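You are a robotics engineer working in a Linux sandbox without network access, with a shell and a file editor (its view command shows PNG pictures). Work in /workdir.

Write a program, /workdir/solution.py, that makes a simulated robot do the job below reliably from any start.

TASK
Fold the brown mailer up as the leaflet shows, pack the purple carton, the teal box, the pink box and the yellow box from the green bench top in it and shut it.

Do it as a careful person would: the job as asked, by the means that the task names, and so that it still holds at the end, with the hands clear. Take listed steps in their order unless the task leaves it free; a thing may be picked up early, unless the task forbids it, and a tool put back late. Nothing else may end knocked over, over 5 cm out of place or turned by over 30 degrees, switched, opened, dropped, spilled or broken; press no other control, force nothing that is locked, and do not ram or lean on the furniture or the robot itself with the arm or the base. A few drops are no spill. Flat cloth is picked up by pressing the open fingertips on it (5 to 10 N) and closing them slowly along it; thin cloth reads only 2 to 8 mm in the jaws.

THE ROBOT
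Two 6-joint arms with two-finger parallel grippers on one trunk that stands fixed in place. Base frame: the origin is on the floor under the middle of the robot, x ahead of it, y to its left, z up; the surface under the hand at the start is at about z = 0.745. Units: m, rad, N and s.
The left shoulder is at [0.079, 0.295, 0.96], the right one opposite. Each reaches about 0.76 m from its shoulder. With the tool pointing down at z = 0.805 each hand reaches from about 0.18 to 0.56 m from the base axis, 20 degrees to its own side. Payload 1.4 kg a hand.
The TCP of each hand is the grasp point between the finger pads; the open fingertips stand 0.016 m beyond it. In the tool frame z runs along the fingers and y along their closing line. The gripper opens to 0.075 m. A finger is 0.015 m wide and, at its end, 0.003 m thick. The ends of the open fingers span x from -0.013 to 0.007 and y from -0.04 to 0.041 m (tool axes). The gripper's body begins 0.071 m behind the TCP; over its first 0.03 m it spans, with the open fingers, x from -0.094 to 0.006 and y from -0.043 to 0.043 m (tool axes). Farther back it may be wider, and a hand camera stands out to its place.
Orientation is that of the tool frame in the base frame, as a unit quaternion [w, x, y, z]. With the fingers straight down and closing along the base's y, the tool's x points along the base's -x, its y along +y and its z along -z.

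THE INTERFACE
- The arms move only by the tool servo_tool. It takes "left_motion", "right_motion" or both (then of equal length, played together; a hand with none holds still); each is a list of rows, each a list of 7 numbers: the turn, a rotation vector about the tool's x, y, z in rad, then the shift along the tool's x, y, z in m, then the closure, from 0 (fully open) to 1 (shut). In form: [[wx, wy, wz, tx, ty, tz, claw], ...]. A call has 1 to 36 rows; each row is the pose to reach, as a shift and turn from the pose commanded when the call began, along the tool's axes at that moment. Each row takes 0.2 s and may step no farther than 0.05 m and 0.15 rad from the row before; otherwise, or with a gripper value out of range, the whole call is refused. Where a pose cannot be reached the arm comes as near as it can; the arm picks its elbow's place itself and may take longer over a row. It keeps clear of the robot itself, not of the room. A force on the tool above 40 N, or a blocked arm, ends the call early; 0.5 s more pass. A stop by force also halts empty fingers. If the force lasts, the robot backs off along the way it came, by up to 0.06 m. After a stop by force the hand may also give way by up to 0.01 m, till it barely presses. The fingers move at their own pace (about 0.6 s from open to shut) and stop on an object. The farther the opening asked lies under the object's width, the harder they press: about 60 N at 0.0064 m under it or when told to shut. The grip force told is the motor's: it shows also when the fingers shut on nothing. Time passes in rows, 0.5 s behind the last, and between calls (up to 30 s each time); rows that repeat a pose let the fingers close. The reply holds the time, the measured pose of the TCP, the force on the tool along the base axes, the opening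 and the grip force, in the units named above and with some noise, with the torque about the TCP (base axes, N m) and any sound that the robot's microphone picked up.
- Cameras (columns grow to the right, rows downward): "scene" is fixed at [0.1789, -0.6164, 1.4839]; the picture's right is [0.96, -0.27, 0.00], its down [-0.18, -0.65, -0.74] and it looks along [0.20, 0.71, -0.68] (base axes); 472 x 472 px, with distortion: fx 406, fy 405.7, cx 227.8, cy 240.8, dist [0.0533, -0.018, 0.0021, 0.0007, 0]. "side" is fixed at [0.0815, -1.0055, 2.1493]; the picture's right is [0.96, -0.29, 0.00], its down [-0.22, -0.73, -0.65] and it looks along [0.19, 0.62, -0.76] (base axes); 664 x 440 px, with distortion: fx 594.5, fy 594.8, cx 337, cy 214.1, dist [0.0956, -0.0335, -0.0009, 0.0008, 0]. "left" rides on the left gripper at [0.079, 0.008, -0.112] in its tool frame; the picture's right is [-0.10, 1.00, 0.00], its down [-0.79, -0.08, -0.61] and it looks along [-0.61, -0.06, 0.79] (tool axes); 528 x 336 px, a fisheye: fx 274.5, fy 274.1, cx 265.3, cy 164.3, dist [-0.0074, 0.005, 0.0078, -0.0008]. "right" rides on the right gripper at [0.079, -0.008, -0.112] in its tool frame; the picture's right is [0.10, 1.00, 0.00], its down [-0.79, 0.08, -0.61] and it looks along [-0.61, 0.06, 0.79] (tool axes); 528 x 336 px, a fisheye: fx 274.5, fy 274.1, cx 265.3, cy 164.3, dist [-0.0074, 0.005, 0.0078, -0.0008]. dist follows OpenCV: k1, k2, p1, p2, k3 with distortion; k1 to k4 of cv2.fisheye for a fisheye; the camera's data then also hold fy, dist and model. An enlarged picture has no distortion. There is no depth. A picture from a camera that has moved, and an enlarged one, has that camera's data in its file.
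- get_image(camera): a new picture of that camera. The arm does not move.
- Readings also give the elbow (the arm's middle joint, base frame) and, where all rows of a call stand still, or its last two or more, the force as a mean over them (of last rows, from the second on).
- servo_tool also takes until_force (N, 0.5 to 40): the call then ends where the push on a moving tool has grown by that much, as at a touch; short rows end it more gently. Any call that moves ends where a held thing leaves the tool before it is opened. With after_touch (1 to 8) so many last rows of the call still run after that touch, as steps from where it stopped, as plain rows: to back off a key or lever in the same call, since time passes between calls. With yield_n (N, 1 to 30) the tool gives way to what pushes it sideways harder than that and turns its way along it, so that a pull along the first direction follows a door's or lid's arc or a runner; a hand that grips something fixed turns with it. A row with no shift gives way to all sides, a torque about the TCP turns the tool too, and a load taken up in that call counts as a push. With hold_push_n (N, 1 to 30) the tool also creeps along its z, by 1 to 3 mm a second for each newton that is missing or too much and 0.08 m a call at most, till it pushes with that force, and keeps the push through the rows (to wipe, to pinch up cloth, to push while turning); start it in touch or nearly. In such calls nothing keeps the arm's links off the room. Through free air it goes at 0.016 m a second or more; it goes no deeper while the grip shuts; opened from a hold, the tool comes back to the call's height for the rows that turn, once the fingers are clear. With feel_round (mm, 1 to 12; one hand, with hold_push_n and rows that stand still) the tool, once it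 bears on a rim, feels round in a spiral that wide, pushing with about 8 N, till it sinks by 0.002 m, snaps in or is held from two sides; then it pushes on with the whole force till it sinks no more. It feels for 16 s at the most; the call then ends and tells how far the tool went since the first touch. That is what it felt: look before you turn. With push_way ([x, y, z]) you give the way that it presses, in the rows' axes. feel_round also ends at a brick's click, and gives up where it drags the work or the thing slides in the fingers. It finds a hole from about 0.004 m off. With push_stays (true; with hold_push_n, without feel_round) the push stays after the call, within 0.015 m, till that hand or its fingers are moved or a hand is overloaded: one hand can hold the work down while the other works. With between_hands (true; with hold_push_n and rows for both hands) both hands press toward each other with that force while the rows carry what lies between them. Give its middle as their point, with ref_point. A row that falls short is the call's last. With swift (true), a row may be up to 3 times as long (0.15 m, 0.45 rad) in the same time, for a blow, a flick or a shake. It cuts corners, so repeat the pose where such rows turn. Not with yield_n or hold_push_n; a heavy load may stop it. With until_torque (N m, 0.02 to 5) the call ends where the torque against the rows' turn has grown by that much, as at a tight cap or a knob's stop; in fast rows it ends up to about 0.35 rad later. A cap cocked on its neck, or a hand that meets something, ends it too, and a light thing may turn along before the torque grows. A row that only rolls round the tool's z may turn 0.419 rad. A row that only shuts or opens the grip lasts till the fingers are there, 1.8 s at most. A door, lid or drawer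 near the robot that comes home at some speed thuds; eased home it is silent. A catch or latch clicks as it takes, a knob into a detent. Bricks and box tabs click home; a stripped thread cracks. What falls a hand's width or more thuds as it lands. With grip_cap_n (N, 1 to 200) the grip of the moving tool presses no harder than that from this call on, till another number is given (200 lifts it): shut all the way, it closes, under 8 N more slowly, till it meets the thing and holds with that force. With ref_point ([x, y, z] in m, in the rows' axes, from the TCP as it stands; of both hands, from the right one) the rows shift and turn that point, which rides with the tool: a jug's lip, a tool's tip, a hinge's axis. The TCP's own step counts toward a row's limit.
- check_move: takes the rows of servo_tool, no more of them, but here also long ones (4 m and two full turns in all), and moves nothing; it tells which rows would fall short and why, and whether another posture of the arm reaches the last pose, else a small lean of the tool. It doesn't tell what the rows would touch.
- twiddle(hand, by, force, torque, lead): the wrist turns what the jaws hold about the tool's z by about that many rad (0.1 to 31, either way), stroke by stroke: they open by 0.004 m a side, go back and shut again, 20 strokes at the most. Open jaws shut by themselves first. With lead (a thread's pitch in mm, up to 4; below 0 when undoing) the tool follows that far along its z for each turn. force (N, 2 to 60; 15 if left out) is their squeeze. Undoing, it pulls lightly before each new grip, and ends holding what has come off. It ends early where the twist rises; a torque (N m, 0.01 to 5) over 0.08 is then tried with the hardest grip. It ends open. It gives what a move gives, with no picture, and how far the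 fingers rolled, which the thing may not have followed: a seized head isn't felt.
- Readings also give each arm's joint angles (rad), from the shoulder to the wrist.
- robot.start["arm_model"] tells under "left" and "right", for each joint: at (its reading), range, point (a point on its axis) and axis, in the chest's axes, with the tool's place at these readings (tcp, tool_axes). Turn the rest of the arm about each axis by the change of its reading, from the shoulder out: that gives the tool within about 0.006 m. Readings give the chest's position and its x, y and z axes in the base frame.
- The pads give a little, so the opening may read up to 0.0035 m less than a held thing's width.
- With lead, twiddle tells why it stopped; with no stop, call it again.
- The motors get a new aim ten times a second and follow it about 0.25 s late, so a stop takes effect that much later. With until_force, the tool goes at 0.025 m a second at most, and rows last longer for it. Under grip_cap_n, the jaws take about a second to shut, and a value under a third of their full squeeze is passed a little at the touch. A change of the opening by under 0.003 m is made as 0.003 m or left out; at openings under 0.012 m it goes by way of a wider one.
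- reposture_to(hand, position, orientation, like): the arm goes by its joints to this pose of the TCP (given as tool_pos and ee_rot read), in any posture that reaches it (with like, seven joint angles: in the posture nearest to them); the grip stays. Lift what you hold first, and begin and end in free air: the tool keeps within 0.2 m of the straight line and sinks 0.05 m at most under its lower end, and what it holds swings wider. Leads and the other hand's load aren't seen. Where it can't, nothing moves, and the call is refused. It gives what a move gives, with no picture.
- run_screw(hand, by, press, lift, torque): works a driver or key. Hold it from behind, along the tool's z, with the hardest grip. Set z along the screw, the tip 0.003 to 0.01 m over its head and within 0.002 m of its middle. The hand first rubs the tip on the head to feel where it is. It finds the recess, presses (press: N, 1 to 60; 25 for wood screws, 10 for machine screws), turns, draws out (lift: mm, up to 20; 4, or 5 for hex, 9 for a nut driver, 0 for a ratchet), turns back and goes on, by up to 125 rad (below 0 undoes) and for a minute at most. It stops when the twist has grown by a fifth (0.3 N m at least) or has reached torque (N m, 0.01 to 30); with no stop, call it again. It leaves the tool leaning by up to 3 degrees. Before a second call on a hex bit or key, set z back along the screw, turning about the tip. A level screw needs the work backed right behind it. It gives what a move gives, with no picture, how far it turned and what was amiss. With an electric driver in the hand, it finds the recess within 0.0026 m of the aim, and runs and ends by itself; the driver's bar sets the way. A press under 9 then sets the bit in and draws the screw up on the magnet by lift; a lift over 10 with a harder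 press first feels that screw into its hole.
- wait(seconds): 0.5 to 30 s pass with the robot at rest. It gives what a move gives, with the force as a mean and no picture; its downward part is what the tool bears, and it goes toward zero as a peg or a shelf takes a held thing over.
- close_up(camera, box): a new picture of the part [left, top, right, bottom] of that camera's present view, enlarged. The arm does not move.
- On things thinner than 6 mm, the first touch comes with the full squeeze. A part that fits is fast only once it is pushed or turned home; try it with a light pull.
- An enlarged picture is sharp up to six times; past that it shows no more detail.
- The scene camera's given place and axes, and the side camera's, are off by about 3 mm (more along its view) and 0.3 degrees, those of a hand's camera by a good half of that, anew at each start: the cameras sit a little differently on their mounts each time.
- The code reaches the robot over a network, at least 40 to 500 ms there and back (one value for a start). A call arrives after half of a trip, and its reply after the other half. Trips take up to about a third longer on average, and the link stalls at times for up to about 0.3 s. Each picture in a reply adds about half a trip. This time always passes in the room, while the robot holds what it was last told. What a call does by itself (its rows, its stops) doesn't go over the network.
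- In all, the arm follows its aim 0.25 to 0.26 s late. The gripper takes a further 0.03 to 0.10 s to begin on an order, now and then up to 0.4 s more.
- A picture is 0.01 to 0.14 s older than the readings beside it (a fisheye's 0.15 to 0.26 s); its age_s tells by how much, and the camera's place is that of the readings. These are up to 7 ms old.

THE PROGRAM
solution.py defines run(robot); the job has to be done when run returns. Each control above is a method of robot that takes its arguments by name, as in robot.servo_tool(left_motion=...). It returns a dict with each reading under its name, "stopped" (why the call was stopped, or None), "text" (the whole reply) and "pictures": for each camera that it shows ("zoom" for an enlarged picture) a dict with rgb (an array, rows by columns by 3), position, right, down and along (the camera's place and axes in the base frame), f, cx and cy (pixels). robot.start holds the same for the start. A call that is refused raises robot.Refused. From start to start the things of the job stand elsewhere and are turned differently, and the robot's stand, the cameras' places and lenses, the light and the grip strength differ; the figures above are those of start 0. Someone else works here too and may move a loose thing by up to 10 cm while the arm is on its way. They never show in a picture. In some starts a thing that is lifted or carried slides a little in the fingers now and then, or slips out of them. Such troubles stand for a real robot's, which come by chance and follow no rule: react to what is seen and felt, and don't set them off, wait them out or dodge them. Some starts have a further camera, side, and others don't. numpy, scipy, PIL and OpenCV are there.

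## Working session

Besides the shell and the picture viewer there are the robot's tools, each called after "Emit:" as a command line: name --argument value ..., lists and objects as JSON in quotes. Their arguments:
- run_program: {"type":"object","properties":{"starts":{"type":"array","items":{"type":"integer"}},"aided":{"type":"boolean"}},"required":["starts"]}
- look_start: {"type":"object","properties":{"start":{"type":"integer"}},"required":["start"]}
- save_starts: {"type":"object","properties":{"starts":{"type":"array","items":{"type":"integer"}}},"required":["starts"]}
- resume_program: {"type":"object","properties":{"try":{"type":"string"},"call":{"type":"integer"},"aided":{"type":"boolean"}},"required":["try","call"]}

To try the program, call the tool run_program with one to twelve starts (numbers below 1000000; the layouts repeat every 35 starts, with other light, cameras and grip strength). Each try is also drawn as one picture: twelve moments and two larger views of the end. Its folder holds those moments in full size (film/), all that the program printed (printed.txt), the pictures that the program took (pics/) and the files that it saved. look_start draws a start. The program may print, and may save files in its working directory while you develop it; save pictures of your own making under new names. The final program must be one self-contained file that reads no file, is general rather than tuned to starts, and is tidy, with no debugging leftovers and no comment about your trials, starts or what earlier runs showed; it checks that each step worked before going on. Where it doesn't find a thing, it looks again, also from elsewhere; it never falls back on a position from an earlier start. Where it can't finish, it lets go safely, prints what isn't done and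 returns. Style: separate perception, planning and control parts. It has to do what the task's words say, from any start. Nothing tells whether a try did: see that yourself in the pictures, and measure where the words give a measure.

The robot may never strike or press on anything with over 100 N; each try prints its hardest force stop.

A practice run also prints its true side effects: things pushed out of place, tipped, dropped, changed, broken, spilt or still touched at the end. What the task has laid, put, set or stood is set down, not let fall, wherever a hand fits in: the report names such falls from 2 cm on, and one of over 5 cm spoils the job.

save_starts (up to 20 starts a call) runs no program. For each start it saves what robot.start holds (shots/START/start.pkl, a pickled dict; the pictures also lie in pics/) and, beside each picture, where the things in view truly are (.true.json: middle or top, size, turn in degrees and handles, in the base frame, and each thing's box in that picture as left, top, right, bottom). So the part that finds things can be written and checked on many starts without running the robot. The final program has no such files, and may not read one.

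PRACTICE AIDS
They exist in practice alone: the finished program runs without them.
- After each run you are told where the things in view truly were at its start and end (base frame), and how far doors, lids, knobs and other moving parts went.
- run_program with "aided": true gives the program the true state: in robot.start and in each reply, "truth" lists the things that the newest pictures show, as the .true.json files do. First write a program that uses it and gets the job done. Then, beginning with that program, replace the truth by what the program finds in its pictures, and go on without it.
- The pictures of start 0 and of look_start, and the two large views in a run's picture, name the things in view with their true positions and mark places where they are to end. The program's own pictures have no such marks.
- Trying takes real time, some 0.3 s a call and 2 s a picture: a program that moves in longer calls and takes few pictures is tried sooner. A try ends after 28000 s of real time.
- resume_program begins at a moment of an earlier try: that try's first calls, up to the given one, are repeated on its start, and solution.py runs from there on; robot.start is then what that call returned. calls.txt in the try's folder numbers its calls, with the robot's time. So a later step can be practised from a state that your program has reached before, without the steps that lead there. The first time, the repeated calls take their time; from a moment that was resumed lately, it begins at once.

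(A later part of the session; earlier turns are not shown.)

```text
truly, parts that move: brown mailer left front ear turns from 90 (shut) to 0 (open) degrees: -0 at the start, -5.9 to 159.4 on the way, 89.5 at the end; brown mailer left wall top turns from 90 (shut) to 0 (open) degrees: 0 at the start, 0 to 98.4 on the way, 84.4 at the end; brown mailer left outer wall turns from 90 (shut) to 0 (open) degrees: -0 at the start, -0 to 90.4 on the way, 89.6 at the end; brown mailer left inner wall turns from 90 (shut) to 0 (open) degrees: 0 at the start, -0.1 to 110.6 on the way, 95 at the end; brown mailer front wall turns from 90 (shut) to 0 (open) degrees: 0 at the start, -0.2 to 137.8 on the way, 89.8 at the end; brown mailer left back ear turns from 90 (shut) to 0 (open) degrees: 0 at the start, -3.2 to 148.9 on the way, 89.5 at the end; brown mailer right inner wall turns from 90 (shut) to 0 (open) degrees: 0 at the start, 0 to 111.5 on the way, 103.2 at the end; brown mailer right front ear turns from 90 (shut) to 0 (open) degrees: -0 at the start, -5.9 to 161.1 on the way, 89.5 at the end
Trying again: the left wing is not folded.
Trying again: the tuck has not gone in.
Trying again: the tuck has not gone in.
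Trying again: the tuck has not gone in.
Trying again: the tuck does not go in.
Trying again: the tuck has not gone in.
Trying again: the tuck has not gone in.
Trying again: the tuck has not gone in.
Trying again: the tuck does not go in.
Stopped in fold the lid's flaps and shut it: an arm fell short

start 20: the program ran to its end; ended at 1156 s after 572 calls; force stops 0; side effects: none; picture: runs/076_start20/film.png
truly, at the start (base frame, m): brown mailer middle [0.465, 0.114, 0.746], turned -84.0 degrees; purple carton middle [0.407, -0.202, 0.759], turned 76.0 degrees; brown mailer inside top [0.469, 0.114, 0.748], turned -84.0 degrees; teal box middle [0.658, -0.095, 0.753], turned -136.0 degrees; pink box middle [0.584, 0.352, 0.753], turned -18.0 degrees; yellow box middle [0.467, 0.416, 0.753], turned 24.0 degrees; brown mailer right front ear middle [0.385, -0.016, 0.746], turned to -0.0 degrees (shut 90.0, open 0.0); brown mailer right wall top middle [0.481, -0.055, 0.746], turned to 0.0 degrees (shut 90.0, open 0.0); brown mailer right inner wall middle [0.485, -0.092, 0.746], turned to 0.0 degrees (shut 90.0, open 0.0); brown mailer right outer wall middle [0.478, -0.018, 0.746], turned to -0.0 degrees (shut 90.0, open 0.0); brown mailer front wall middle [0.372, 0.105, 0.746], turned to 0.0 degrees (shut 90.0, open 0.0); brown mailer right back ear middle [0.568, 0.002, 0.746], turned to 0.0 degrees (shut 90.0, open 0.0); brown mailer left front ear middle [0.361, 0.226, 0.746], turned to -0.0 degrees (shut 90.0, open 0.0); brown mailer left inner wall middle [0.444, 0.32, 0.746], turned to 0.0 degrees (shut 90.0, open 0.0); brown mailer back wall middle [0.557, 0.123, 0.746], turned to -0.0 degrees (shut 90.0, open 0.0); brown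 mailer left wall top middle [0.448, 0.283, 0.746], turned to 0.0 degrees (shut 90.0, open 0.0)
truly, at the end (base frame, m): brown mailer middle [0.422, -0.01, 0.746], turned -87.0 degrees; purple carton middle [0.465, -0.003, 0.762], turned 3.0 degrees; brown mailer inside top [0.426, -0.01, 0.748], turned -87.0 degrees; teal box middle [0.407, -0.007, 0.756], turned -90.0 degrees; pink box middle [0.403, 0.055, 0.756], turned -89.0 degrees; yellow box middle [0.407, -0.055, 0.756], turned 88.0 degrees; brown mailer left wall top middle [0.417, 0.085, 0.815], turned to 81.6 degrees (shut 90.0, open 0.0); brown mailer left lid wing middle [0.419, 0.071, 0.842], turned to 103.4 degrees (shut 90.0, open 0.0); brown mailer left front ear middle [0.384, 0.083, 0.779], turned to 89.5 degrees (shut 90.0, open 0.0); brown mailer left outer wall middle [0.417, 0.088, 0.781], turned to 89.7 degrees (shut 90.0, open 0.0); brown mailer left inner wall middle [0.417, 0.081, 0.782], turned to 97.8 degrees (shut 90.0, open 0.0); brown mailer left back ear middle [0.449, 0.087, 0.779], turned to 89.5 degrees (shut 90.0, open 0.0); brown mailer right wall top middle [0.428, -0.105, 0.815], turned to 78.1 degrees (shut 90.0, open 0.0); brown mailer right lid wing middle [0.428, -0.091, 0.842], turned to 103.0 degrees (shut 90.0, open 0.0); brown mailer right front ear middle [0.395, -0.107, 0.779], turned to 89.5 degrees (shut 90.0, open 0.0); brown mailer right outer wall middle [0.428, -0.109, 0.781], turned to 89.7 degrees (shut 90.0, open 0.0)
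truly, parts that move: brown mailer right front ear turns from 90 (shut) to 0 (open) degrees: -0 at the start, -3.9 to 161.4 on the way, 89.5 at the end; brown mailer right wall top turns from 90 (shut) to 0 (open) degrees: 0 at the start, 0 to 80.1 on the way, 78.1 at the end; brown mailer right inner wall turns from 90 (shut) to 0 (open) degrees: 0 at the start, 0 to 111.8 on the way, 101.2 at the end; brown mailer right outer wall turns from 90 (shut) to 0 (open) degrees: -0 at the start, -0 to 91.6 on the way, 89.7 at the end; brown mailer front wall turns from 90 (shut) to 0 (open) degrees: 0 at the start, 0 to 136.6 on the way, 89.7 at the end; brown mailer right back ear turns from 90 (shut) to 0 (open) degrees: 0 at the start, -1.1 to 148.5 on the way, 89.5 at the end; brown mailer left front ear turns from 90 (shut) to 0 (open) degrees: -0 at the start, -3.9 to 164 on the way, 89.5 at the end; brown mailer left inner wall turns from 90 (shut) to 0 (open) degrees: 0 at the start, 0 to 110.6 on the way, 97.8 at the end
Trying again: the pink box is not in the jaws.
Trying again: the tuck has not gone in.
Trying again: the tuck has not gone in.
Trying again: the tuck has not gone in.
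Trying again: the tuck does not go in.
Stopped in fold the lid's flaps and shut it: an arm fell short

start 0: the program ran to its end; ended at 1123 s after 633 calls; force stops 1, the hardest at 40 N; side effects: none; picture: runs/076_start0/film.png
truly, at the start (base frame, m): brown mailer middle [0.436, 0.137, 0.746], turned 158.0 degrees; purple carton middle [0.554, -0.167, 0.759], turned 34.0 degrees; brown mailer inside top [0.435, 0.133, 0.748], turned 158.0 degrees; teal box middle [0.269, -0.225, 0.753], turned 92.0 degrees; pink box middle [0.279, 0.354, 0.753], turned -42.0 degrees; yellow box middle [0.543, 0.309, 0.753], turned 91.0 degrees; brown mailer right lid wing middle [0.262, 0.008, 0.746], turned to 0.0 degrees (shut 90.0, open 0.0); brown mailer tuck flap middle [0.333, -0.115, 0.746], turned to -0.0 degrees (shut 90.0, open 0.0); brown mailer lid middle [0.366, -0.034, 0.746], turned to -0.0 degrees (shut 90.0, open 0.0); brown mailer right outer wall middle [0.314, 0.187, 0.746], turned to -0.0 degrees (shut 90.0, open 0.0); brown mailer right wall top middle [0.279, 0.201, 0.746], turned to 0.0 degrees (shut 90.0, open 0.0); brown mailer right front ear middle [0.359, 0.268, 0.746], turned to -0.0 degrees (shut 90.0, open 0.0); brown mailer right back ear middle [0.289, 0.098, 0.746], turned to 0.0 degrees (shut 90.0, open 0.0); brown mailer right inner wall middle [0.245, 0.215, 0.746], turned to 0.0 degrees (shut 90.0, open 0.0); brown mailer back wall middle [0.401, 0.051, 0.746], turned to -0.0 degrees (shut 90.0, open 0.0); brown mailer front wall middle [0.471, 0.223, 0.746], turned to 0.0 degrees (shut 90.0, open 0.0)
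truly, at the end (base frame, m): brown mailer middle [0.422, 0.005, 0.746], turned -87.0 degrees; purple carton middle [0.465, 0.004, 0.762], turned 3.0 degrees; brown mailer inside top [0.426, 0.005, 0.748], turned -87.0 degrees; teal box middle [0.403, 0.003, 0.756], turned -85.0 degrees; pink box middle [0.408, 0.049, 0.756], turned -86.0 degrees; yellow box middle [0.408, -0.042, 0.756], turned 91.0 degrees; brown mailer left wall top middle [0.416, 0.1, 0.815], turned to 81.6 degrees (shut 90.0, open 0.0); brown mailer left lid wing middle [0.419, 0.086, 0.843], turned to 103.4 degrees (shut 90.0, open 0.0); brown mailer left front ear middle [0.384, 0.098, 0.779], turned to 89.5 degrees (shut 90.0, open 0.0); brown mailer left outer wall middle [0.416, 0.104, 0.781], turned to 89.7 degrees (shut 90.0, open 0.0); brown mailer left inner wall middle [0.417, 0.096, 0.782], turned to 97.7 degrees (shut 90.0, open 0.0); brown mailer left back ear middle [0.448, 0.102, 0.779], turned to 89.5 degrees (shut 90.0, open 0.0); brown mailer right wall top middle [0.428, -0.09, 0.815], turned to 79.5 degrees (shut 90.0, open 0.0); brown mailer right lid wing middle [0.428, -0.076, 0.843], turned to 103.0 degrees (shut 90.0, open 0.0); brown mailer right front ear middle [0.395, -0.092, 0.779], turned to 89.5 degrees (shut 90.0, open 0.0); brown mailer right outer wall middle [0.428, -0.093, 0.781], turned to 89.7 degrees (shut 90.0, open 0.0)
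truly, parts that move: brown mailer right lid wing turns from 90 (shut) to 0 (open) degrees: 0 at the start, -0.7 to 172 on the way, 103 at the end; brown mailer tuck flap turns from 90 (shut) to 0 (open) degrees: -0 at the start, -1.4 to 114.7 on the way, 65.6 at the end; brown mailer lid turns from 90 (shut) to 0 (open) degrees: -0 at the start, -3.2 to 68.2 on the way, 39.1 at the end; brown mailer right outer wall turns from 90 (shut) to 0 (open) degrees: -0 at the start, -0 to 91.3 on the way, 89.7 at the end; brown mailer right wall top turns from 90 (shut) to 0 (open) degrees: 0 at the start, 0 to 81.8 on the way, 79.5 at the end; brown mailer right front ear turns from 90 (shut) to 0 (open) degrees: -0 at the start, -7.9 to 158 on the way, 89.5 at the end; brown mailer right back ear turns from 90 (shut) to 0 (open) degrees: 0 at the start, -1.1 to 155.9 on the way, 89.5 at the end; brown mailer right inner wall turns from 90 (shut) to 0 (open) degrees: 0 at the start, 0 to 106.6 on the way, 99.8 at the end
Trying again: the tuck has not gone in.
Trying again: the tuck has not gone in.
Trying again: the tuck has not gone in.
Trying again: the tuck does not go in.
Stopped in fold the lid's flaps and shut it: an arm fell short

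start 25: the program ran to its end; ended at 1306 s after 636 calls; force stops 0; side effects: none; picture: runs/076_start25/film.png
truly, at the start (base frame, m): brown mailer middle [0.355, 0.199, 0.746], turned -163.0 degrees; purple carton middle [0.537, -0.166, 0.759], turned -20.0 degrees; brown mailer inside top [0.356, 0.196, 0.748], turned -163.0 degrees; teal box middle [0.204, -0.155, 0.753], turned 143.0 degrees; pink box middle [0.234, 0.367, 0.753], turned -16.0 degrees; yellow box middle [0.338, 0.476, 0.753], turned 75.0 degrees; brown mailer right lid wing middle [0.301, -0.01, 0.746], turned to 0.0 degrees (shut 90.0, open 0.0); brown mailer front wall middle [0.328, 0.288, 0.746], turned to 0.0 degrees (shut 90.0, open 0.0); brown mailer right back ear middle [0.266, 0.076, 0.746], turned to 0.0 degrees (shut 90.0, open 0.0); brown mailer right front ear middle [0.212, 0.252, 0.746], turned to -0.0 degrees (shut 90.0, open 0.0); brown mailer right outer wall middle [0.228, 0.161, 0.746], turned to -0.0 degrees (shut 90.0, open 0.0); brown mailer lid middle [0.409, 0.023, 0.746], turned to -0.0 degrees (shut 90.0, open 0.0); brown mailer back wall middle [0.382, 0.11, 0.746], turned to -0.0 degrees (shut 90.0, open 0.0); brown mailer right wall top middle [0.193, 0.15, 0.746], turned to -0.0 degrees (shut 90.0, open 0.0); brown mailer left front ear middle [0.444, 0.322, 0.746], turned to -0.0 degrees (shut 90.0, open 0.0); brown mailer right inner wall middle [0.157, 0.139, 0.746], turned to -0.0 degrees (shut 90.0, open 0.0)
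truly, at the end (base frame, m): brown mailer middle [0.449, 0.149, 0.746], turned -63.0 degrees; purple carton middle [0.488, 0.162, 0.762], turned -155.0 degrees; brown mailer inside top [0.452, 0.151, 0.748], turned -63.0 degrees; teal box middle [0.429, 0.136, 0.756], turned 117.0 degrees; pink box middle [0.418, 0.181, 0.756], turned -65.0 degrees; yellow box middle [0.451, 0.096, 0.756], turned 112.0 degrees; brown mailer left lid wing middle [0.422, 0.226, 0.856], turned to 103.5 degrees (shut 90.0, open 0.0); brown mailer left wall top middle [0.405, 0.233, 0.815], turned to 82.6 degrees (shut 90.0, open 0.0); brown mailer left front ear middle [0.376, 0.218, 0.779], turned to 89.5 degrees (shut 90.0, open 0.0); brown mailer left outer wall middle [0.403, 0.236, 0.781], turned to 89.6 degrees (shut 90.0, open 0.0); brown mailer left inner wall middle [0.407, 0.23, 0.782], turned to 96.7 degrees (shut 90.0, open 0.0); brown mailer tuck flap middle [0.444, 0.146, 0.945], turned to 3.3 degrees (shut 90.0, open 0.0); brown mailer lid middle [0.479, 0.164, 0.866], turned to 24.8 degrees (shut 90.0, open 0.0); brown mailer front wall middle [0.396, 0.122, 0.78], turned to 89.7 degrees (shut 90.0, open 0.0); brown mailer back wall middle [0.501, 0.176, 0.781], turned to 90.5 degrees (shut 90.0, open 0.0); brown mailer right lid wing middle [0.496, 0.082, 0.856], turned to 103.2 degrees (shut 90.0, open 0.0)
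truly, parts that move: brown mailer right lid wing turns from 90 (shut) to 0 (open) degrees: 0 at the start, -1.2 to 172 on the way, 103.2 at the end; brown mailer front wall turns from 90 (shut) to 0 (open) degrees: 0 at the start, 0 to 137.4 on the way, 89.7 at the end; brown mailer right back ear turns from 90 (shut) to 0 (open) degrees: 0 at the start, -1.1 to 150.6 on the way, 89.5 at the end; brown mailer right front ear turns from 90 (shut) to 0 (open) degrees: -0 at the start, -5.2 to 160.2 on the way, 89.5 at the end; brown mailer right outer wall turns from 90 (shut) to 0 (open) degrees: -0 at the start, -0 to 91.4 on the way, 89.7 at the end; brown mailer lid turns from 90 (shut) to 0 (open) degrees: -0 at the start, -3.6 to 51.4 on the way, 24.8 at the end; brown mailer back wall turns from 90 (shut) to 0 (open) degrees: -0 at the start, -0.6 to 137.3 on the way, 90.5 at the end; brown mailer right wall top turns from 90 (shut) to 0 (open) degrees: -0 at the start, -0 to 81.3 on the way, 78.3 at the end
Trying again: the tuck has not gone in.
Trying again: the tuck has not gone in.
Trying again: the tuck has not gone in.
Trying again: the tuck does not go in.
Trying again: the left wing is not folded.
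Trying again: a pose is out of reach.
Trying again: the right wing is not folded.
Stopped in fold the lid's flaps and shut it: the lid is not shut

start 19: the program ran to its end; ended at 1160 s after 623 calls; force stops 0; side effects: none; picture: runs/076_start19/film.png
truly, at the start (base frame, m): brown mailer middle [0.434, -0.046, 0.746], turned -60.0 degrees; purple carton middle [0.734, -0.324, 0.759], turned -156.0 degrees; brown mailer inside top [0.438, -0.044, 0.748], turned -60.0 degrees; teal box middle [0.646, -0.239, 0.753], turned -98.0 degrees; pink box middle [0.555, 0.272, 0.753], turned -33.0 degrees; yellow box middle [0.373, 0.295, 0.753], turned 22.0 degrees; brown mailer left wall top middle [0.35, 0.102, 0.746], turned to 0.0 degrees (shut 90.0, open 0.0); brown mailer left inner wall middle [0.332, 0.133, 0.746], turned to 0.0 degrees (shut 90.0, open 0.0); brown mailer left outer wall middle [0.368, 0.069, 0.746], turned to -0.0 degrees (shut 90.0, open 0.0); brown mailer left front ear middle [0.294, 0.014, 0.746], turned to -0.0 degrees (shut 90.0, open 0.0); brown mailer left back ear middle [0.453, 0.105, 0.746], turned to 0.0 degrees (shut 90.0, open 0.0); brown mailer front wall middle [0.354, -0.092, 0.746], turned to 0.0 degrees (shut 90.0, open 0.0); brown mailer right front ear middle [0.415, -0.197, 0.746], turned to -0.0 degrees (shut 90.0, open 0.0); brown mailer back wall middle [0.515, 0.001, 0.746], turned to -0.0 degrees (shut 90.0, open 0.0); brown mailer left lid wing middle [0.539, 0.143, 0.746], turned to 0.0 degrees (shut 90.0, open 0.0); brown mailer right outer wall middle [0.5, -0.161, 0.746], turned to -0.0 degrees (shut 90.0, open 0.0)
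truly, at the end (base frame, m): brown mailer middle [0.431, -0.007, 0.746], turned -94.0 degrees; purple carton middle [0.474, -0.006, 0.762], turned 176.0 degrees; brown mailer inside top [0.435, -0.007, 0.748], turned -94.0 degrees; teal box middle [0.414, -0.005, 0.756], turned -96.0 degrees; pink box middle [0.419, 0.036, 0.756], turned -96.0 degrees; yellow box middle [0.415, -0.047, 0.756], turned 83.0 degrees; brown mailer left wall top middle [0.437, 0.088, 0.815], turned to 83.3 degrees (shut 90.0, open 0.0); brown mailer left lid wing middle [0.497, 0.101, 0.872], turned to 0.1 degrees (shut 90.0, open 0.0); brown mailer left front ear middle [0.404, 0.09, 0.779], turned to 89.5 degrees (shut 90.0, open 0.0); brown mailer left outer wall middle [0.437, 0.091, 0.781], turned to 89.6 degrees (shut 90.0, open 0.0); brown mailer left inner wall middle [0.437, 0.084, 0.782], turned to 96.1 degrees (shut 90.0, open 0.0); brown mailer right wall top middle [0.425, -0.102, 0.815], turned to 75.3 degrees (shut 90.0, open 0.0); brown mailer right front ear middle [0.392, -0.1, 0.779], turned to 89.5 degrees (shut 90.0, open 0.0); brown mailer right lid wing middle [0.46, -0.09, 0.872], turned to 103.6 degrees (shut 90.0, open 0.0); brown mailer right outer wall middle [0.425, -0.105, 0.781], turned to 89.8 degrees (shut 90.0, open 0.0); brown mailer left back ear middle [0.469, 0.086, 0.779], turned to 89.5 degrees (shut 90.0, open 0.0)
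truly, parts that move: brown mailer left wall top turns from 90 (shut) to 0 (open) degrees: 0 at the start, 0 to 99.3 on the way, 83.3 at the end; brown mailer left inner wall turns from 90 (shut) to 0 (open) degrees: 0 at the start, 0 to 105 on the way, 96.1 at the end; brown mailer left outer wall turns from 90 (shut) to 0 (open) degrees: -0 at the start, -0 to 90.4 on the way, 89.6 at the end; brown mailer left front ear turns from 90 (shut) to 0 (open) degrees: -0 at the start, -2.7 to 161.8 on the way, 89.5 at the end; brown mailer left back ear turns from 90 (shut) to 0 (open) degrees: 0 at the start, -3.1 to 149.5 on the way, 89.5 at the end; brown mailer front wall turns from 90 (shut) to 0 (open) degrees: 0 at the start, 0 to 135.8 on the way, 89.6 at the end; brown mailer right front ear turns from 90 (shut) to 0 (open) degrees: -0 at the start, -2.7 to 161 on the way, 89.5 at the end; brown mailer back wall turns from 90 (shut) to 0 (open) degrees: -0 at the start, -1.4 to 137.8 on the way, 89.9 at the end
Trying again: a pose is out of reach.
Trying again: a pose is out of reach.
Trying again: a pose is out of reach.
Trying again: a pose is out of reach.
Stopped in fold the lid's flaps and shut it: the lid is not shut

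start 14: the program ran to its end; ended at 1479 s after 728 calls; force stops 0; side effects: none; picture: runs/076_start14/film.png
truly, at the start (base frame, m): brown mailer middle [0.421, -0.035, 0.746], turned -95.0 degrees; purple carton middle [0.645, -0.241, 0.759], turned -104.0 degrees; brown mailer inside top [0.425, -0.035, 0.748], turned -95.0 degrees; teal box middle [0.679, -0.337, 0.753], turned 113.0 degrees; pink box middle [0.689, 0.142, 0.753], turned -81.0 degrees; yellow box middle [0.687, 0.26, 0.753], turned 175.0 degrees; brown mailer right inner wall middle [0.404, -0.241, 0.746], turned to 0.0 degrees (shut 90.0, open 0.0); brown mailer left inner wall middle [0.438, 0.171, 0.746], turned to 0.0 degrees (shut 90.0, open 0.0); brown mailer right wall top middle [0.407, -0.204, 0.746], turned to 0.0 degrees (shut 90.0, open 0.0); brown mailer right front ear middle [0.32, -0.149, 0.746], turned to -0.0 degrees (shut 90.0, open 0.0); brown mailer left wall top middle [0.435, 0.134, 0.746], turned to 0.0 degrees (shut 90.0, open 0.0); brown mailer left front ear middle [0.34, 0.093, 0.746], turned to -0.0 degrees (shut 90.0, open 0.0); brown mailer right outer wall middle [0.41, -0.167, 0.746], turned to -0.0 degrees (shut 90.0, open 0.0); brown mailer left outer wall middle [0.432, 0.097, 0.746], turned to -0.0 degrees (shut 90.0, open 0.0)
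truly, at the end (base frame, m): brown mailer middle [0.484, 0.078, 0.746], turned -67.0 degrees; purple carton middle [0.523, 0.096, 0.762], turned -157.0 degrees; brown mailer inside top [0.487, 0.08, 0.748], turned -67.0 degrees; teal box middle [0.466, 0.071, 0.756], turned 114.0 degrees; pink box middle [0.451, 0.121, 0.756], turned -68.0 degrees; yellow box middle [0.488, 0.026, 0.756], turned -67.0 degrees; brown mailer left lid wing middle [0.455, 0.154, 0.845], turned to 103.4 degrees (shut 90.0, open 0.0); brown mailer left wall top middle [0.446, 0.165, 0.815], turned to 85.7 degrees (shut 90.0, open 0.0); brown mailer left front ear middle [0.416, 0.152, 0.779], turned to 89.5 degrees (shut 90.0, open 0.0); brown mailer left outer wall middle [0.445, 0.168, 0.781], turned to 89.6 degrees (shut 90.0, open 0.0); brown mailer left inner wall middle [0.447, 0.162, 0.782], turned to 93.7 degrees (shut 90.0, open 0.0); brown mailer left back ear middle [0.476, 0.178, 0.779], turned to 89.5 degrees (shut 90.0, open 0.0); brown mailer tuck flap middle [0.458, 0.067, 0.931], turned to -6.3 degrees (shut 90.0, open 0.0); brown mailer lid middle [0.505, 0.087, 0.86], turned to 37.5 degrees (shut 90.0, open 0.0); brown mailer front wall middle [0.43, 0.054, 0.78], turned to 89.8 degrees (shut 90.0, open 0.0); brown mailer back wall middle [0.538, 0.101, 0.781], turned to 90.5 degrees (shut 90.0, open 0.0)
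truly, parts that move: brown mailer right inner wall turns from 90 (shut) to 0 (open) degrees: 0 at the start, 0 to 111.7 on the way, 102.5 at the end; brown mailer left inner wall turns from 90 (shut) to 0 (open) degrees: 0 at the start, 0 to 107.9 on the way, 93.7 at the end; brown mailer right wall top turns from 90 (shut) to 0 (open) degrees: 0 at the start, 0 to 79.7 on the way, 76.7 at the end; brown mailer right front ear turns from 90 (shut) to 0 (open) degrees: -0 at the start, -4.3 to 159.2 on the way, 89.5 at the end; brown mailer left wall top turns from 90 (shut) to 0 (open) degrees: 0 at the start, 0 to 98.9 on the way, 85.7 at the end; brown mailer left front ear turns from 90 (shut) to 0 (open) degrees: -0 at the start, -4.3 to 160.7 on the way, 89.5 at the end; brown mailer right outer wall turns from 90 (shut) to 0 (open) degrees: -0 at the start, -0.6 to 91.5 on the way, 89.7 at the end; brown mailer left outer wall turns from 90 (shut) to 0 (open) degrees: -0 at the start, -0.1 to 90.4 on the way, 89.6 at the end
Trying again: the left hand has missed its hold.
Trying again: the tuck has not gone in.
Trying again: the tuck has not gone in.
Trying again: the tuck has not gone in.
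Trying again: the tuck does not go in.
Trying again: the tuck has not gone in.
Trying again: the tuck has not gone in.
Trying again: the tuck has not gone in.
Trying again: the tuck does not go in.
Trying again: a pose is out of reach.
Trying again: a pose is out of reach.
Stopped in fold the lid's flaps and shut it: the lid is not shut

start 3: the program ran to its end; ended at 1247 s after 673 calls; force stops 0; side effects: none; picture: runs/076_start3/film.png
truly, at the start (base frame, m): brown mailer middle [0.394, 0.023, 0.747], turned -117.0 degrees; purple carton middle [0.569, -0.24, 0.759], turned -8.0 degrees; brown mailer inside top [0.398, 0.021, 0.748], turned -117.0 degrees; teal box middle [0.413, -0.21, 0.753], turned 132.0 degrees; pink box middle [0.443, 0.436, 0.753], turned -49.0 degrees; yellow box middle [0.601, 0.157, 0.753], turned -161.0 degrees; brown mailer right front ear middle [0.258, -0.044, 0.747], turned to -0.0 degrees (shut 90.0, open 0.0); brown mailer right outer wall middle [0.334, -0.095, 0.746], turned to -0.0 degrees (shut 90.0, open 0.0); brown mailer right wall top middle [0.318, -0.128, 0.746], turned to 0.0 degrees (shut 90.0, open 0.0); brown mailer right inner wall middle [0.301, -0.161, 0.746], turned to 0.0 degrees (shut 90.0, open 0.0); brown mailer front wall middle [0.311, 0.065, 0.747], turned to 0.0 degrees (shut 90.0, open 0.0); brown mailer left front ear middle [0.367, 0.173, 0.747], turned to -0.0 degrees (shut 90.0, open 0.0); brown mailer right back ear middle [0.421, -0.126, 0.746], turned to 0.0 degrees (shut 90.0, open 0.0); brown mailer left outer wall middle [0.454, 0.142, 0.747], turned to -0.0 degrees (shut 90.0, open 0.0); brown mailer back wall middle [0.477, -0.019, 0.747], turned to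 0.0 degrees (shut 90.0, open 0.0); brown mailer left wall top middle [0.471, 0.175, 0.747], turned to -0.0 degrees (shut 90.0, open 0.0)
truly, at the end (base frame, m): brown mailer middle [0.536, 0.005, 0.746], turned -75.0 degrees; purple carton middle [0.576, 0.022, 0.762], turned -165.0 degrees; brown mailer inside top [0.54, 0.006, 0.748], turned -75.0 degrees; teal box middle [0.523, 0.004, 0.756], turned 104.0 degrees; pink box middle [0.515, 0.055, 0.756], turned -79.0 degrees; yellow box middle [0.54, -0.046, 0.756], turned -77.0 degrees; brown mailer left wall top middle [0.512, 0.097, 0.815], turned to 84.8 degrees (shut 90.0, open 0.0); brown mailer left lid wing middle [0.518, 0.084, 0.842], turned to 103.4 degrees (shut 90.0, open 0.0); brown mailer left front ear middle [0.48, 0.089, 0.779], turned to 89.5 degrees (shut 90.0, open 0.0); brown mailer left outer wall middle [0.511, 0.1, 0.781], turned to 89.6 degrees (shut 90.0, open 0.0); brown mailer left inner wall middle [0.513, 0.093, 0.782], turned to 94.6 degrees (shut 90.0, open 0.0); brown mailer left back ear middle [0.543, 0.105, 0.779], turned to 89.5 degrees (shut 90.0, open 0.0); brown mailer tuck flap middle [0.5, -0.004, 0.924], turned to 2.1 degrees (shut 90.0, open 0.0); brown mailer right front ear middle [0.528, -0.095, 0.779], turned to 89.5 degrees (shut 90.0, open 0.0); brown mailer right wall top middle [0.56, -0.087, 0.815], turned to 80.5 degrees (shut 90.0, open 0.0); brown mailer right lid wing middle [0.558, -0.073, 0.842], turned to 103.2 degrees (shut 90.0, open 0.0)
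truly, parts that move: brown mailer right front ear turns from 90 (shut) to 0 (open) degrees: -0 at the start, -8.8 to 158.9 on the way, 89.5 at the end; brown mailer right outer wall turns from 90 (shut) to 0 (open) degrees: -0 at the start, -0 to 91.3 on the way, 89.7 at the end; brown mailer right wall top turns from 90 (shut) to 0 (open) degrees: 0 at the start, 0 to 84 on the way, 80.5 at the end; brown mailer right inner wall turns from 90 (shut) to 0 (open) degrees: 0 at the start, 0 to 110.4 on the way, 98.8 at the end; brown mailer front wall turns from 90 (shut) to 0 (open) degrees: 0 at the start, 0 to 139.2 on the way, 89.7 at the end; brown mailer left front ear turns from 90 (shut) to 0 (open) degrees: -0 at the start, -8.8 to 159.3 on the way, 89.5 at the end; brown mailer right back ear turns from 90 (shut) to 0 (open) degrees: 0 at the start, -1.1 to 157.2 on the way, 89.5 at the end; brown mailer left outer wall turns from 90 (shut) to 0 (open) degrees: -0 at the start, -0 to 90.4 on the way, 89.6 at the end
Trying again: the tuck has not gone in.
Trying again: the tuck has not gone in.
Trying again: the tuck has not gone in.
Trying again: the tuck does not go in.
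Trying again: the tuck has not gone in.
Trying again: the tuck has not gone in.
Trying again: the tuck has not gone in.
Trying again: the tuck does not go in.
Trying again: a pose is out of reach.
Trying again: a pose is out of reach.
Stopped in fold the lid's flaps and shut it: the lid is not shut

start 7: the program ran to its end; ended at 1549 s after 771 calls; force stops 0; side effects: none; picture: runs/076_start7/film.png
truly, at the start (base frame, m): brown mailer middle [0.436, 0.059, 0.746], turned -104.0 degrees; purple carton middle [0.679, -0.209, 0.759], turned -124.0 degrees; brown mailer inside top [0.439, 0.058, 0.748], turned -104.0 degrees; teal box middle [0.552, -0.23, 0.753], turned -134.0 degrees; pink box middle [0.373, 0.38, 0.753], turned 81.0 degrees; yellow box middle [0.361, 0.295, 0.753], turned 167.0 degrees; brown mailer left front ear middle [0.376, 0.199, 0.746], turned to -0.0 degrees (shut 90.0, open 0.0); brown mailer front wall middle [0.346, 0.081, 0.746], turned to 0.0 degrees (shut 90.0, open 0.0); brown mailer left outer wall middle [0.468, 0.187, 0.746], turned to -0.0 degrees (shut 90.0, open 0.0); brown mailer left wall top middle [0.477, 0.223, 0.746], turned to 0.0 degrees (shut 90.0, open 0.0); brown mailer right front ear middle [0.317, -0.037, 0.746], turned to -0.0 degrees (shut 90.0, open 0.0); brown mailer left inner wall middle [0.486, 0.259, 0.746], turned to 0.0 degrees (shut 90.0, open 0.0); brown mailer right outer wall middle [0.403, -0.07, 0.746], turned to -0.0 degrees (shut 90.0, open 0.0); brown mailer left back ear middle [0.554, 0.154, 0.746], turned to 0.0 degrees (shut 90.0, open 0.0); brown mailer back wall middle [0.526, 0.036, 0.746], turned to -0.0 degrees (shut 90.0, open 0.0); brown mailer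 right inner wall middle [0.385, -0.142, 0.746], turned to 0.0 degrees (shut 90.0, open 0.0)
truly, at the end (base frame, m): brown mailer middle [0.465, 0.065, 0.746], turned -66.0 degrees; purple carton middle [0.505, 0.08, 0.762], turned -156.0 degrees; brown mailer inside top [0.469, 0.066, 0.748], turned -66.0 degrees; teal box middle [0.452, 0.055, 0.756], turned -65.0 degrees; pink box middle [0.438, 0.102, 0.756], turned 112.0 degrees; yellow box middle [0.482, 0.011, 0.756], turned -60.0 degrees; brown mailer left lid wing middle [0.437, 0.141, 0.847], turned to 103.5 degrees (shut 90.0, open 0.0); brown mailer left wall top middle [0.427, 0.152, 0.815], turned to 80.8 degrees (shut 90.0, open 0.0); brown mailer left outer wall middle [0.426, 0.155, 0.781], turned to 89.7 degrees (shut 90.0, open 0.0); brown mailer left front ear middle [0.397, 0.139, 0.779], turned to 89.5 degrees (shut 90.0, open 0.0); brown mailer left inner wall middle [0.429, 0.149, 0.782], turned to 98.5 degrees (shut 90.0, open 0.0); brown mailer tuck flap middle [0.433, 0.051, 0.922], turned to 27.2 degrees (shut 90.0, open 0.0); brown mailer lid middle [0.488, 0.075, 0.861], turned to 35.0 degrees (shut 90.0, open 0.0); brown mailer front wall middle [0.411, 0.041, 0.78], turned to 89.8 degrees (shut 90.0, open 0.0); brown mailer back wall middle [0.519, 0.088, 0.781], turned to 90.4 degrees (shut 90.0, open 0.0); brown mailer right lid wing middle [0.502, -0.008, 0.847], turned to 103.4 degrees (shut 90.0, open 0.0)
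truly, parts that move: brown mailer left front ear turns from 90 (shut) to 0 (open) degrees: -0 at the start, -6.8 to 162.9 on the way, 89.5 at the end; brown mailer front wall turns from 90 (shut) to 0 (open) degrees: 0 at the start, 0 to 138.3 on the way, 89.8 at the end; brown mailer left outer wall turns from 90 (shut) to 0 (open) degrees: -0 at the start, -0.4 to 90.4 on the way, 89.7 at the end; brown mailer left wall top turns from 90 (shut) to 0 (open) degrees: 0 at the start, 0 to 98.2 on the way, 80.8 at the end; brown mailer right front ear turns from 90 (shut) to 0 (open) degrees: -0 at the start, -6.8 to 160.9 on the way, 89.5 at the end; brown mailer left inner wall turns from 90 (shut) to 0 (open) degrees: 0 at the start, 0 to 109 on the way, 98.5 at the end; brown mailer right outer wall turns from 90 (shut) to 0 (open) degrees: -0 at the start, -0.7 to 91.5 on the way, 89.7 at the end; brown mailer left back ear turns from 90 (shut) to 0 (open) degrees: 0 at the start, -3.2 to 148.9 on the way, 89.5 at the end
Trying again: the left hand has missed its hold.
Trying again: the purple carton is not in the jaws.
Trying again: a pose is out of reach.
Trying again: the tuck has not gone in.
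Trying again: the tuck has not gone in.
Trying again: the tuck has not gone in.
Trying again: the tuck does not go in.
Trying again: the tuck has not gone in.
Trying again: the tuck has not gone in.
Trying again: the tuck has not gone in.
Trying again: the tuck does not go in.
Trying again: the left wing is not folded.
Stopped in fold the lid's flaps and shut it: the lid is not shut

start 21: the program ran to its end; ended at 1328 s after 729 calls; force stops 1, the hardest at 40 N; side effects: none; picture: runs/076_start21/film.png
truly, at the start (base frame, m): brown mailer middle [0.319, -0.107, 0.746], turned -91.0 degrees; purple carton middle [0.205, -0.401, 0.759], turned -131.0 degrees; brown mailer inside top [0.323, -0.108, 0.748], turned -91.0 degrees; teal box middle [0.469, -0.407, 0.753], turned -118.0 degrees; pink box middle [0.418, 0.184, 0.753], turned -13.0 degrees; yellow box middle [0.531, 0.131, 0.753], turned 114.0 degrees; brown mailer right wall top middle [0.316, -0.277, 0.746], turned to 0.0 degrees (shut 90.0, open 0.0); brown mailer right outer wall middle [0.317, -0.24, 0.746], turned to -0.0 degrees (shut 90.0, open 0.0); brown mailer left wall top middle [0.323, 0.062, 0.746], turned to 0.0 degrees (shut 90.0, open 0.0); brown mailer left outer wall middle [0.322, 0.025, 0.746], turned to -0.0 degrees (shut 90.0, open 0.0); brown mailer right inner wall middle [0.315, -0.314, 0.746], turned to 0.0 degrees (shut 90.0, open 0.0); brown mailer left front ear middle [0.23, 0.016, 0.746], turned to -0.0 degrees (shut 90.0, open 0.0); brown mailer left inner wall middle [0.323, 0.099, 0.746], turned to 0.0 degrees (shut 90.0, open 0.0); brown mailer right front ear middle [0.225, -0.227, 0.746], turned to -0.0 degrees (shut 90.0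, open 0.0); brown mailer right back ear middle [0.409, -0.231, 0.746], turned to 0.0 degrees (shut 90.0, open 0.0); brown mailer left back ear middle [0.413, 0.012, 0.746], turned to 0.0 degrees (shut 90.0, open 0.0)
truly, at the end (base frame, m): brown mailer middle [0.413, -0.006, 0.746], turned -88.0 degrees; purple carton middle [0.456, -0.016, 0.762], turned -178.0 degrees; brown mailer inside top [0.417, -0.006, 0.748], turned -88.0 degrees; teal box middle [0.394, -0.013, 0.756], turned -88.0 degrees; pink box middle [0.407, 0.038, 0.756], turned 89.0 degrees; yellow box middle [0.407, -0.064, 0.756], turned 93.0 degrees; brown mailer left wall top middle [0.41, 0.089, 0.815], turned to 83.8 degrees (shut 90.0, open 0.0); brown mailer left lid wing middle [0.414, 0.075, 0.846], turned to 103.1 degrees (shut 90.0, open 0.0); brown mailer left front ear middle [0.377, 0.088, 0.779], turned to 89.5 degrees (shut 90.0, open 0.0); brown mailer right wall top middle [0.416, -0.101, 0.815], turned to 77.5 degrees (shut 90.0, open 0.0); brown mailer left outer wall middle [0.41, 0.092, 0.781], turned to 89.6 degrees (shut 90.0, open 0.0); brown mailer right lid wing middle [0.419, -0.088, 0.846], turned to 103.0 degrees (shut 90.0, open 0.0); brown mailer left inner wall middle [0.41, 0.085, 0.782], turned to 95.5 degrees (shut 90.0, open 0.0); brown mailer right front ear middle [0.383, -0.102, 0.779], turned to 89.5 degrees (shut 90.0, open 0.0); brown mailer right outer wall middle [0.416, -0.105, 0.781], turned to 89.7 degrees (shut 90.0, open 0.0); brown mailer left back ear middle [0.442, 0.09, 0.779], turned to 89.5 degrees (shut 90.0, open 0.0)
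truly, parts that move: brown mailer right wall top turns from 90 (shut) to 0 (open) degrees: 0 at the start, 0 to 81.5 on the way, 77.5 at the end; brown mailer right outer wall turns from 90 (shut) to 0 (open) degrees: -0 at the start, -0 to 91.3 on the way, 89.7 at the end; brown mailer left wall top turns from 90 (shut) to 0 (open) degrees: 0 at the start, 0 to 99.4 on the way, 83.8 at the end; brown mailer left outer wall turns from 90 (shut) to 0 (open) degrees: -0 at the start, -0 to 90.4 on the way, 89.6 at the end; brown mailer right inner wall turns from 90 (shut) to 0 (open) degrees: 0 at the start, 0 to 104.7 on the way, 101.7 at the end; brown mailer left front ear turns from 90 (shut) to 0 (open) degrees: -0 at the start, -6.9 to 161 on the way, 89.5 at the end; brown mailer left inner wall turns from 90 (shut) to 0 (open) degrees: 0 at the start, -0.1 to 109.1 on the way, 95.5 at the end; brown mailer right front ear turns from 90 (shut) to 0 (open) degrees: -0 at the start, -6.9 to 159.4 on the way, 89.5 at the end
Trying again: stopped in row 2 (left hand): the force on the tool passed its limit at 40 N (the readings are from after the stop); the commanded pose is now the measured one.
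Trying again: the tuck has not gone in.
Trying again: the tuck has not gone in.
Trying again: the tuck has not gone in.
Trying again: the tuck does not go in.
Trying again: the tuck has not gone in.
Trying again: the tuck has not gone in.
Trying again: the tuck has not gone in.
Trying again: the tuck does not go in.
Trying again: the tuck has not gone in.
Trying again: the tuck has not gone in.
Trying again: the tuck has not gone in.
Trying again: the tuck does not go in.
Trying again: the tuck has not gone in.
Trying again: a pose is out of reach.
Stopped in fold the lid's flaps and shut it: the lid is not shut

start 8: the program ran to its end; ended at 1246 s after 637 calls; force stops 0; side effects: none; picture: runs/076_start8/film.png
truly, at the start (base frame, m): brown mailer middle [0.378, 0.107, 0.746], turned -95.0 degrees; purple carton middle [0.391, -0.239, 0.759], turned 12.0 degrees; brown mailer inside top [0.382, 0.106, 0.748], turned -95.0 degrees; teal box middle [0.631, -0.172, 0.753], turned -150.0 degrees; pink box middle [0.364, 0.4, 0.753], turned 170.0 degrees; yellow box middle [0.619, 0.284, 0.753], turned 113.0 degrees; brown mailer right front ear middle [0.276, -0.006, 0.746], turned to -0.0 degrees (shut 90.0, open 0.0); brown mailer right wall top middle [0.363, -0.062, 0.746], turned to 0.0 degrees (shut 90.0, open 0.0); brown mailer right inner wall middle [0.36, -0.099, 0.746], turned to 0.0 degrees (shut 90.0, open 0.0); brown mailer right outer wall middle [0.366, -0.025, 0.746], turned to -0.0 degrees (shut 90.0, open 0.0); brown mailer front wall middle [0.286, 0.115, 0.746], turned to 0.0 degrees (shut 90.0, open 0.0); brown mailer left front ear middle [0.298, 0.236, 0.746], turned to -0.0 degrees (shut 90.0, open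 0.0); brown mailer left outer wall middle [0.39, 0.239, 0.746], turned to -0.0 degrees (shut 90.0, open 0.0); brown mailer left wall top middle [0.393, 0.276, 0.746], turned to 0.0 degrees (shut 90.0, open 0.0); brown mailer left inner wall middle [0.397, 0.312, 0.746], turned to 0.0 degrees (shut 90.0, open 0.0); brown mailer right back ear middle [0.459, -0.022, 0.746], turned to 0.0 degrees (shut 90.0, open 0.0)
truly, at the end (base frame, m): brown mailer middle [0.532, -0.005, 0.746], turned -75.0 degrees; purple carton middle [0.574, 0.009, 0.762], turned 15.0 degrees; brown mailer inside top [0.536, -0.004, 0.748], turned -75.0 degrees; teal box middle [0.535, -0.008, 0.756], turned -75.0 degrees; pink box middle [0.518, 0.039, 0.756], turned 100.0 degrees; yellow box middle [0.549, -0.052, 0.756], turned 109.0 degrees; brown mailer left wall top middle [0.508, 0.087, 0.815], turned to 82.1 degrees (shut 90.0, open 0.0); brown mailer left lid wing middle [0.513, 0.074, 0.84], turned to 103.4 degrees (shut 90.0, open 0.0); brown mailer left front ear middle [0.477, 0.079, 0.779], turned to 89.5 degrees (shut 90.0, open 0.0); brown mailer left outer wall middle [0.507, 0.09, 0.781], turned to 89.6 degrees (shut 90.0, open 0.0); brown mailer left inner wall middle [0.509, 0.083, 0.782], turned to 97.2 degrees (shut 90.0, open 0.0); brown mailer left back ear middle [0.54, 0.095, 0.779], turned to 89.5 degrees (shut 90.0, open 0.0); brown mailer right front ear middle [0.526, -0.105, 0.779], turned to 89.5 degrees (shut 90.0, open 0.0); brown mailer tuck flap middle [0.486, -0.017, 0.907], turned to 29.3 degrees (shut 90.0, open 0.0); brown mailer right wall top middle [0.557, -0.097, 0.815], turned to 77.1 degrees (shut 90.0, open 0.0); brown mailer right lid wing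 middle [0.555, -0.083, 0.84], turned to 103.2 degrees (shut 90.0, open 0.0)
truly, parts that move: brown mailer right front ear turns from 90 (shut) to 0 (open) degrees: -0 at the start, -8.7 to 162.8 on the way, 89.5 at the end; brown mailer right wall top turns from 90 (shut) to 0 (open) degrees: 0 at the start, 0 to 80.7 on the way, 77.1 at the end; brown mailer right inner wall turns from 90 (shut) to 0 (open) degrees: 0 at the start, 0 to 111.9 on the way, 102.1 at the end; brown mailer right outer wall turns from 90 (shut) to 0 (open) degrees: -0 at the start, -0 to 91.4 on the way, 89.7 at the end; brown mailer front wall turns from 90 (shut) to 0 (open) degrees: 0 at the start, 0 to 139.2 on the way, 90.6 at the end; brown mailer left front ear turns from 90 (shut) to 0 (open) degrees: -0 at the start, -8.7 to 162.2 on the way, 89.5 at the end; brown mailer left outer wall turns from 90 (shut) to 0 (open) degrees: -0 at the start, -0 to 90.4 on the way, 89.6 at the end; brown mailer left wall top turns from 90 (shut) to 0 (open) degrees: 0 at the start, 0 to 99.1 on the way, 82.1 at the end
Trying again: the purple carton is not in the jaws.
Trying again: the tuck has not gone in.
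Trying again: the tuck has not gone in.
Trying again: the tuck has not gone in.
Trying again: the tuck does not go in.
Trying again: the tuck has not gone in.
Trying again: a pose is out of reach.
Trying again: a pose is out of reach.
Trying again: a pose is out of reach.
Stopped in fold the lid's flaps and shut it: the lid is not shut
```

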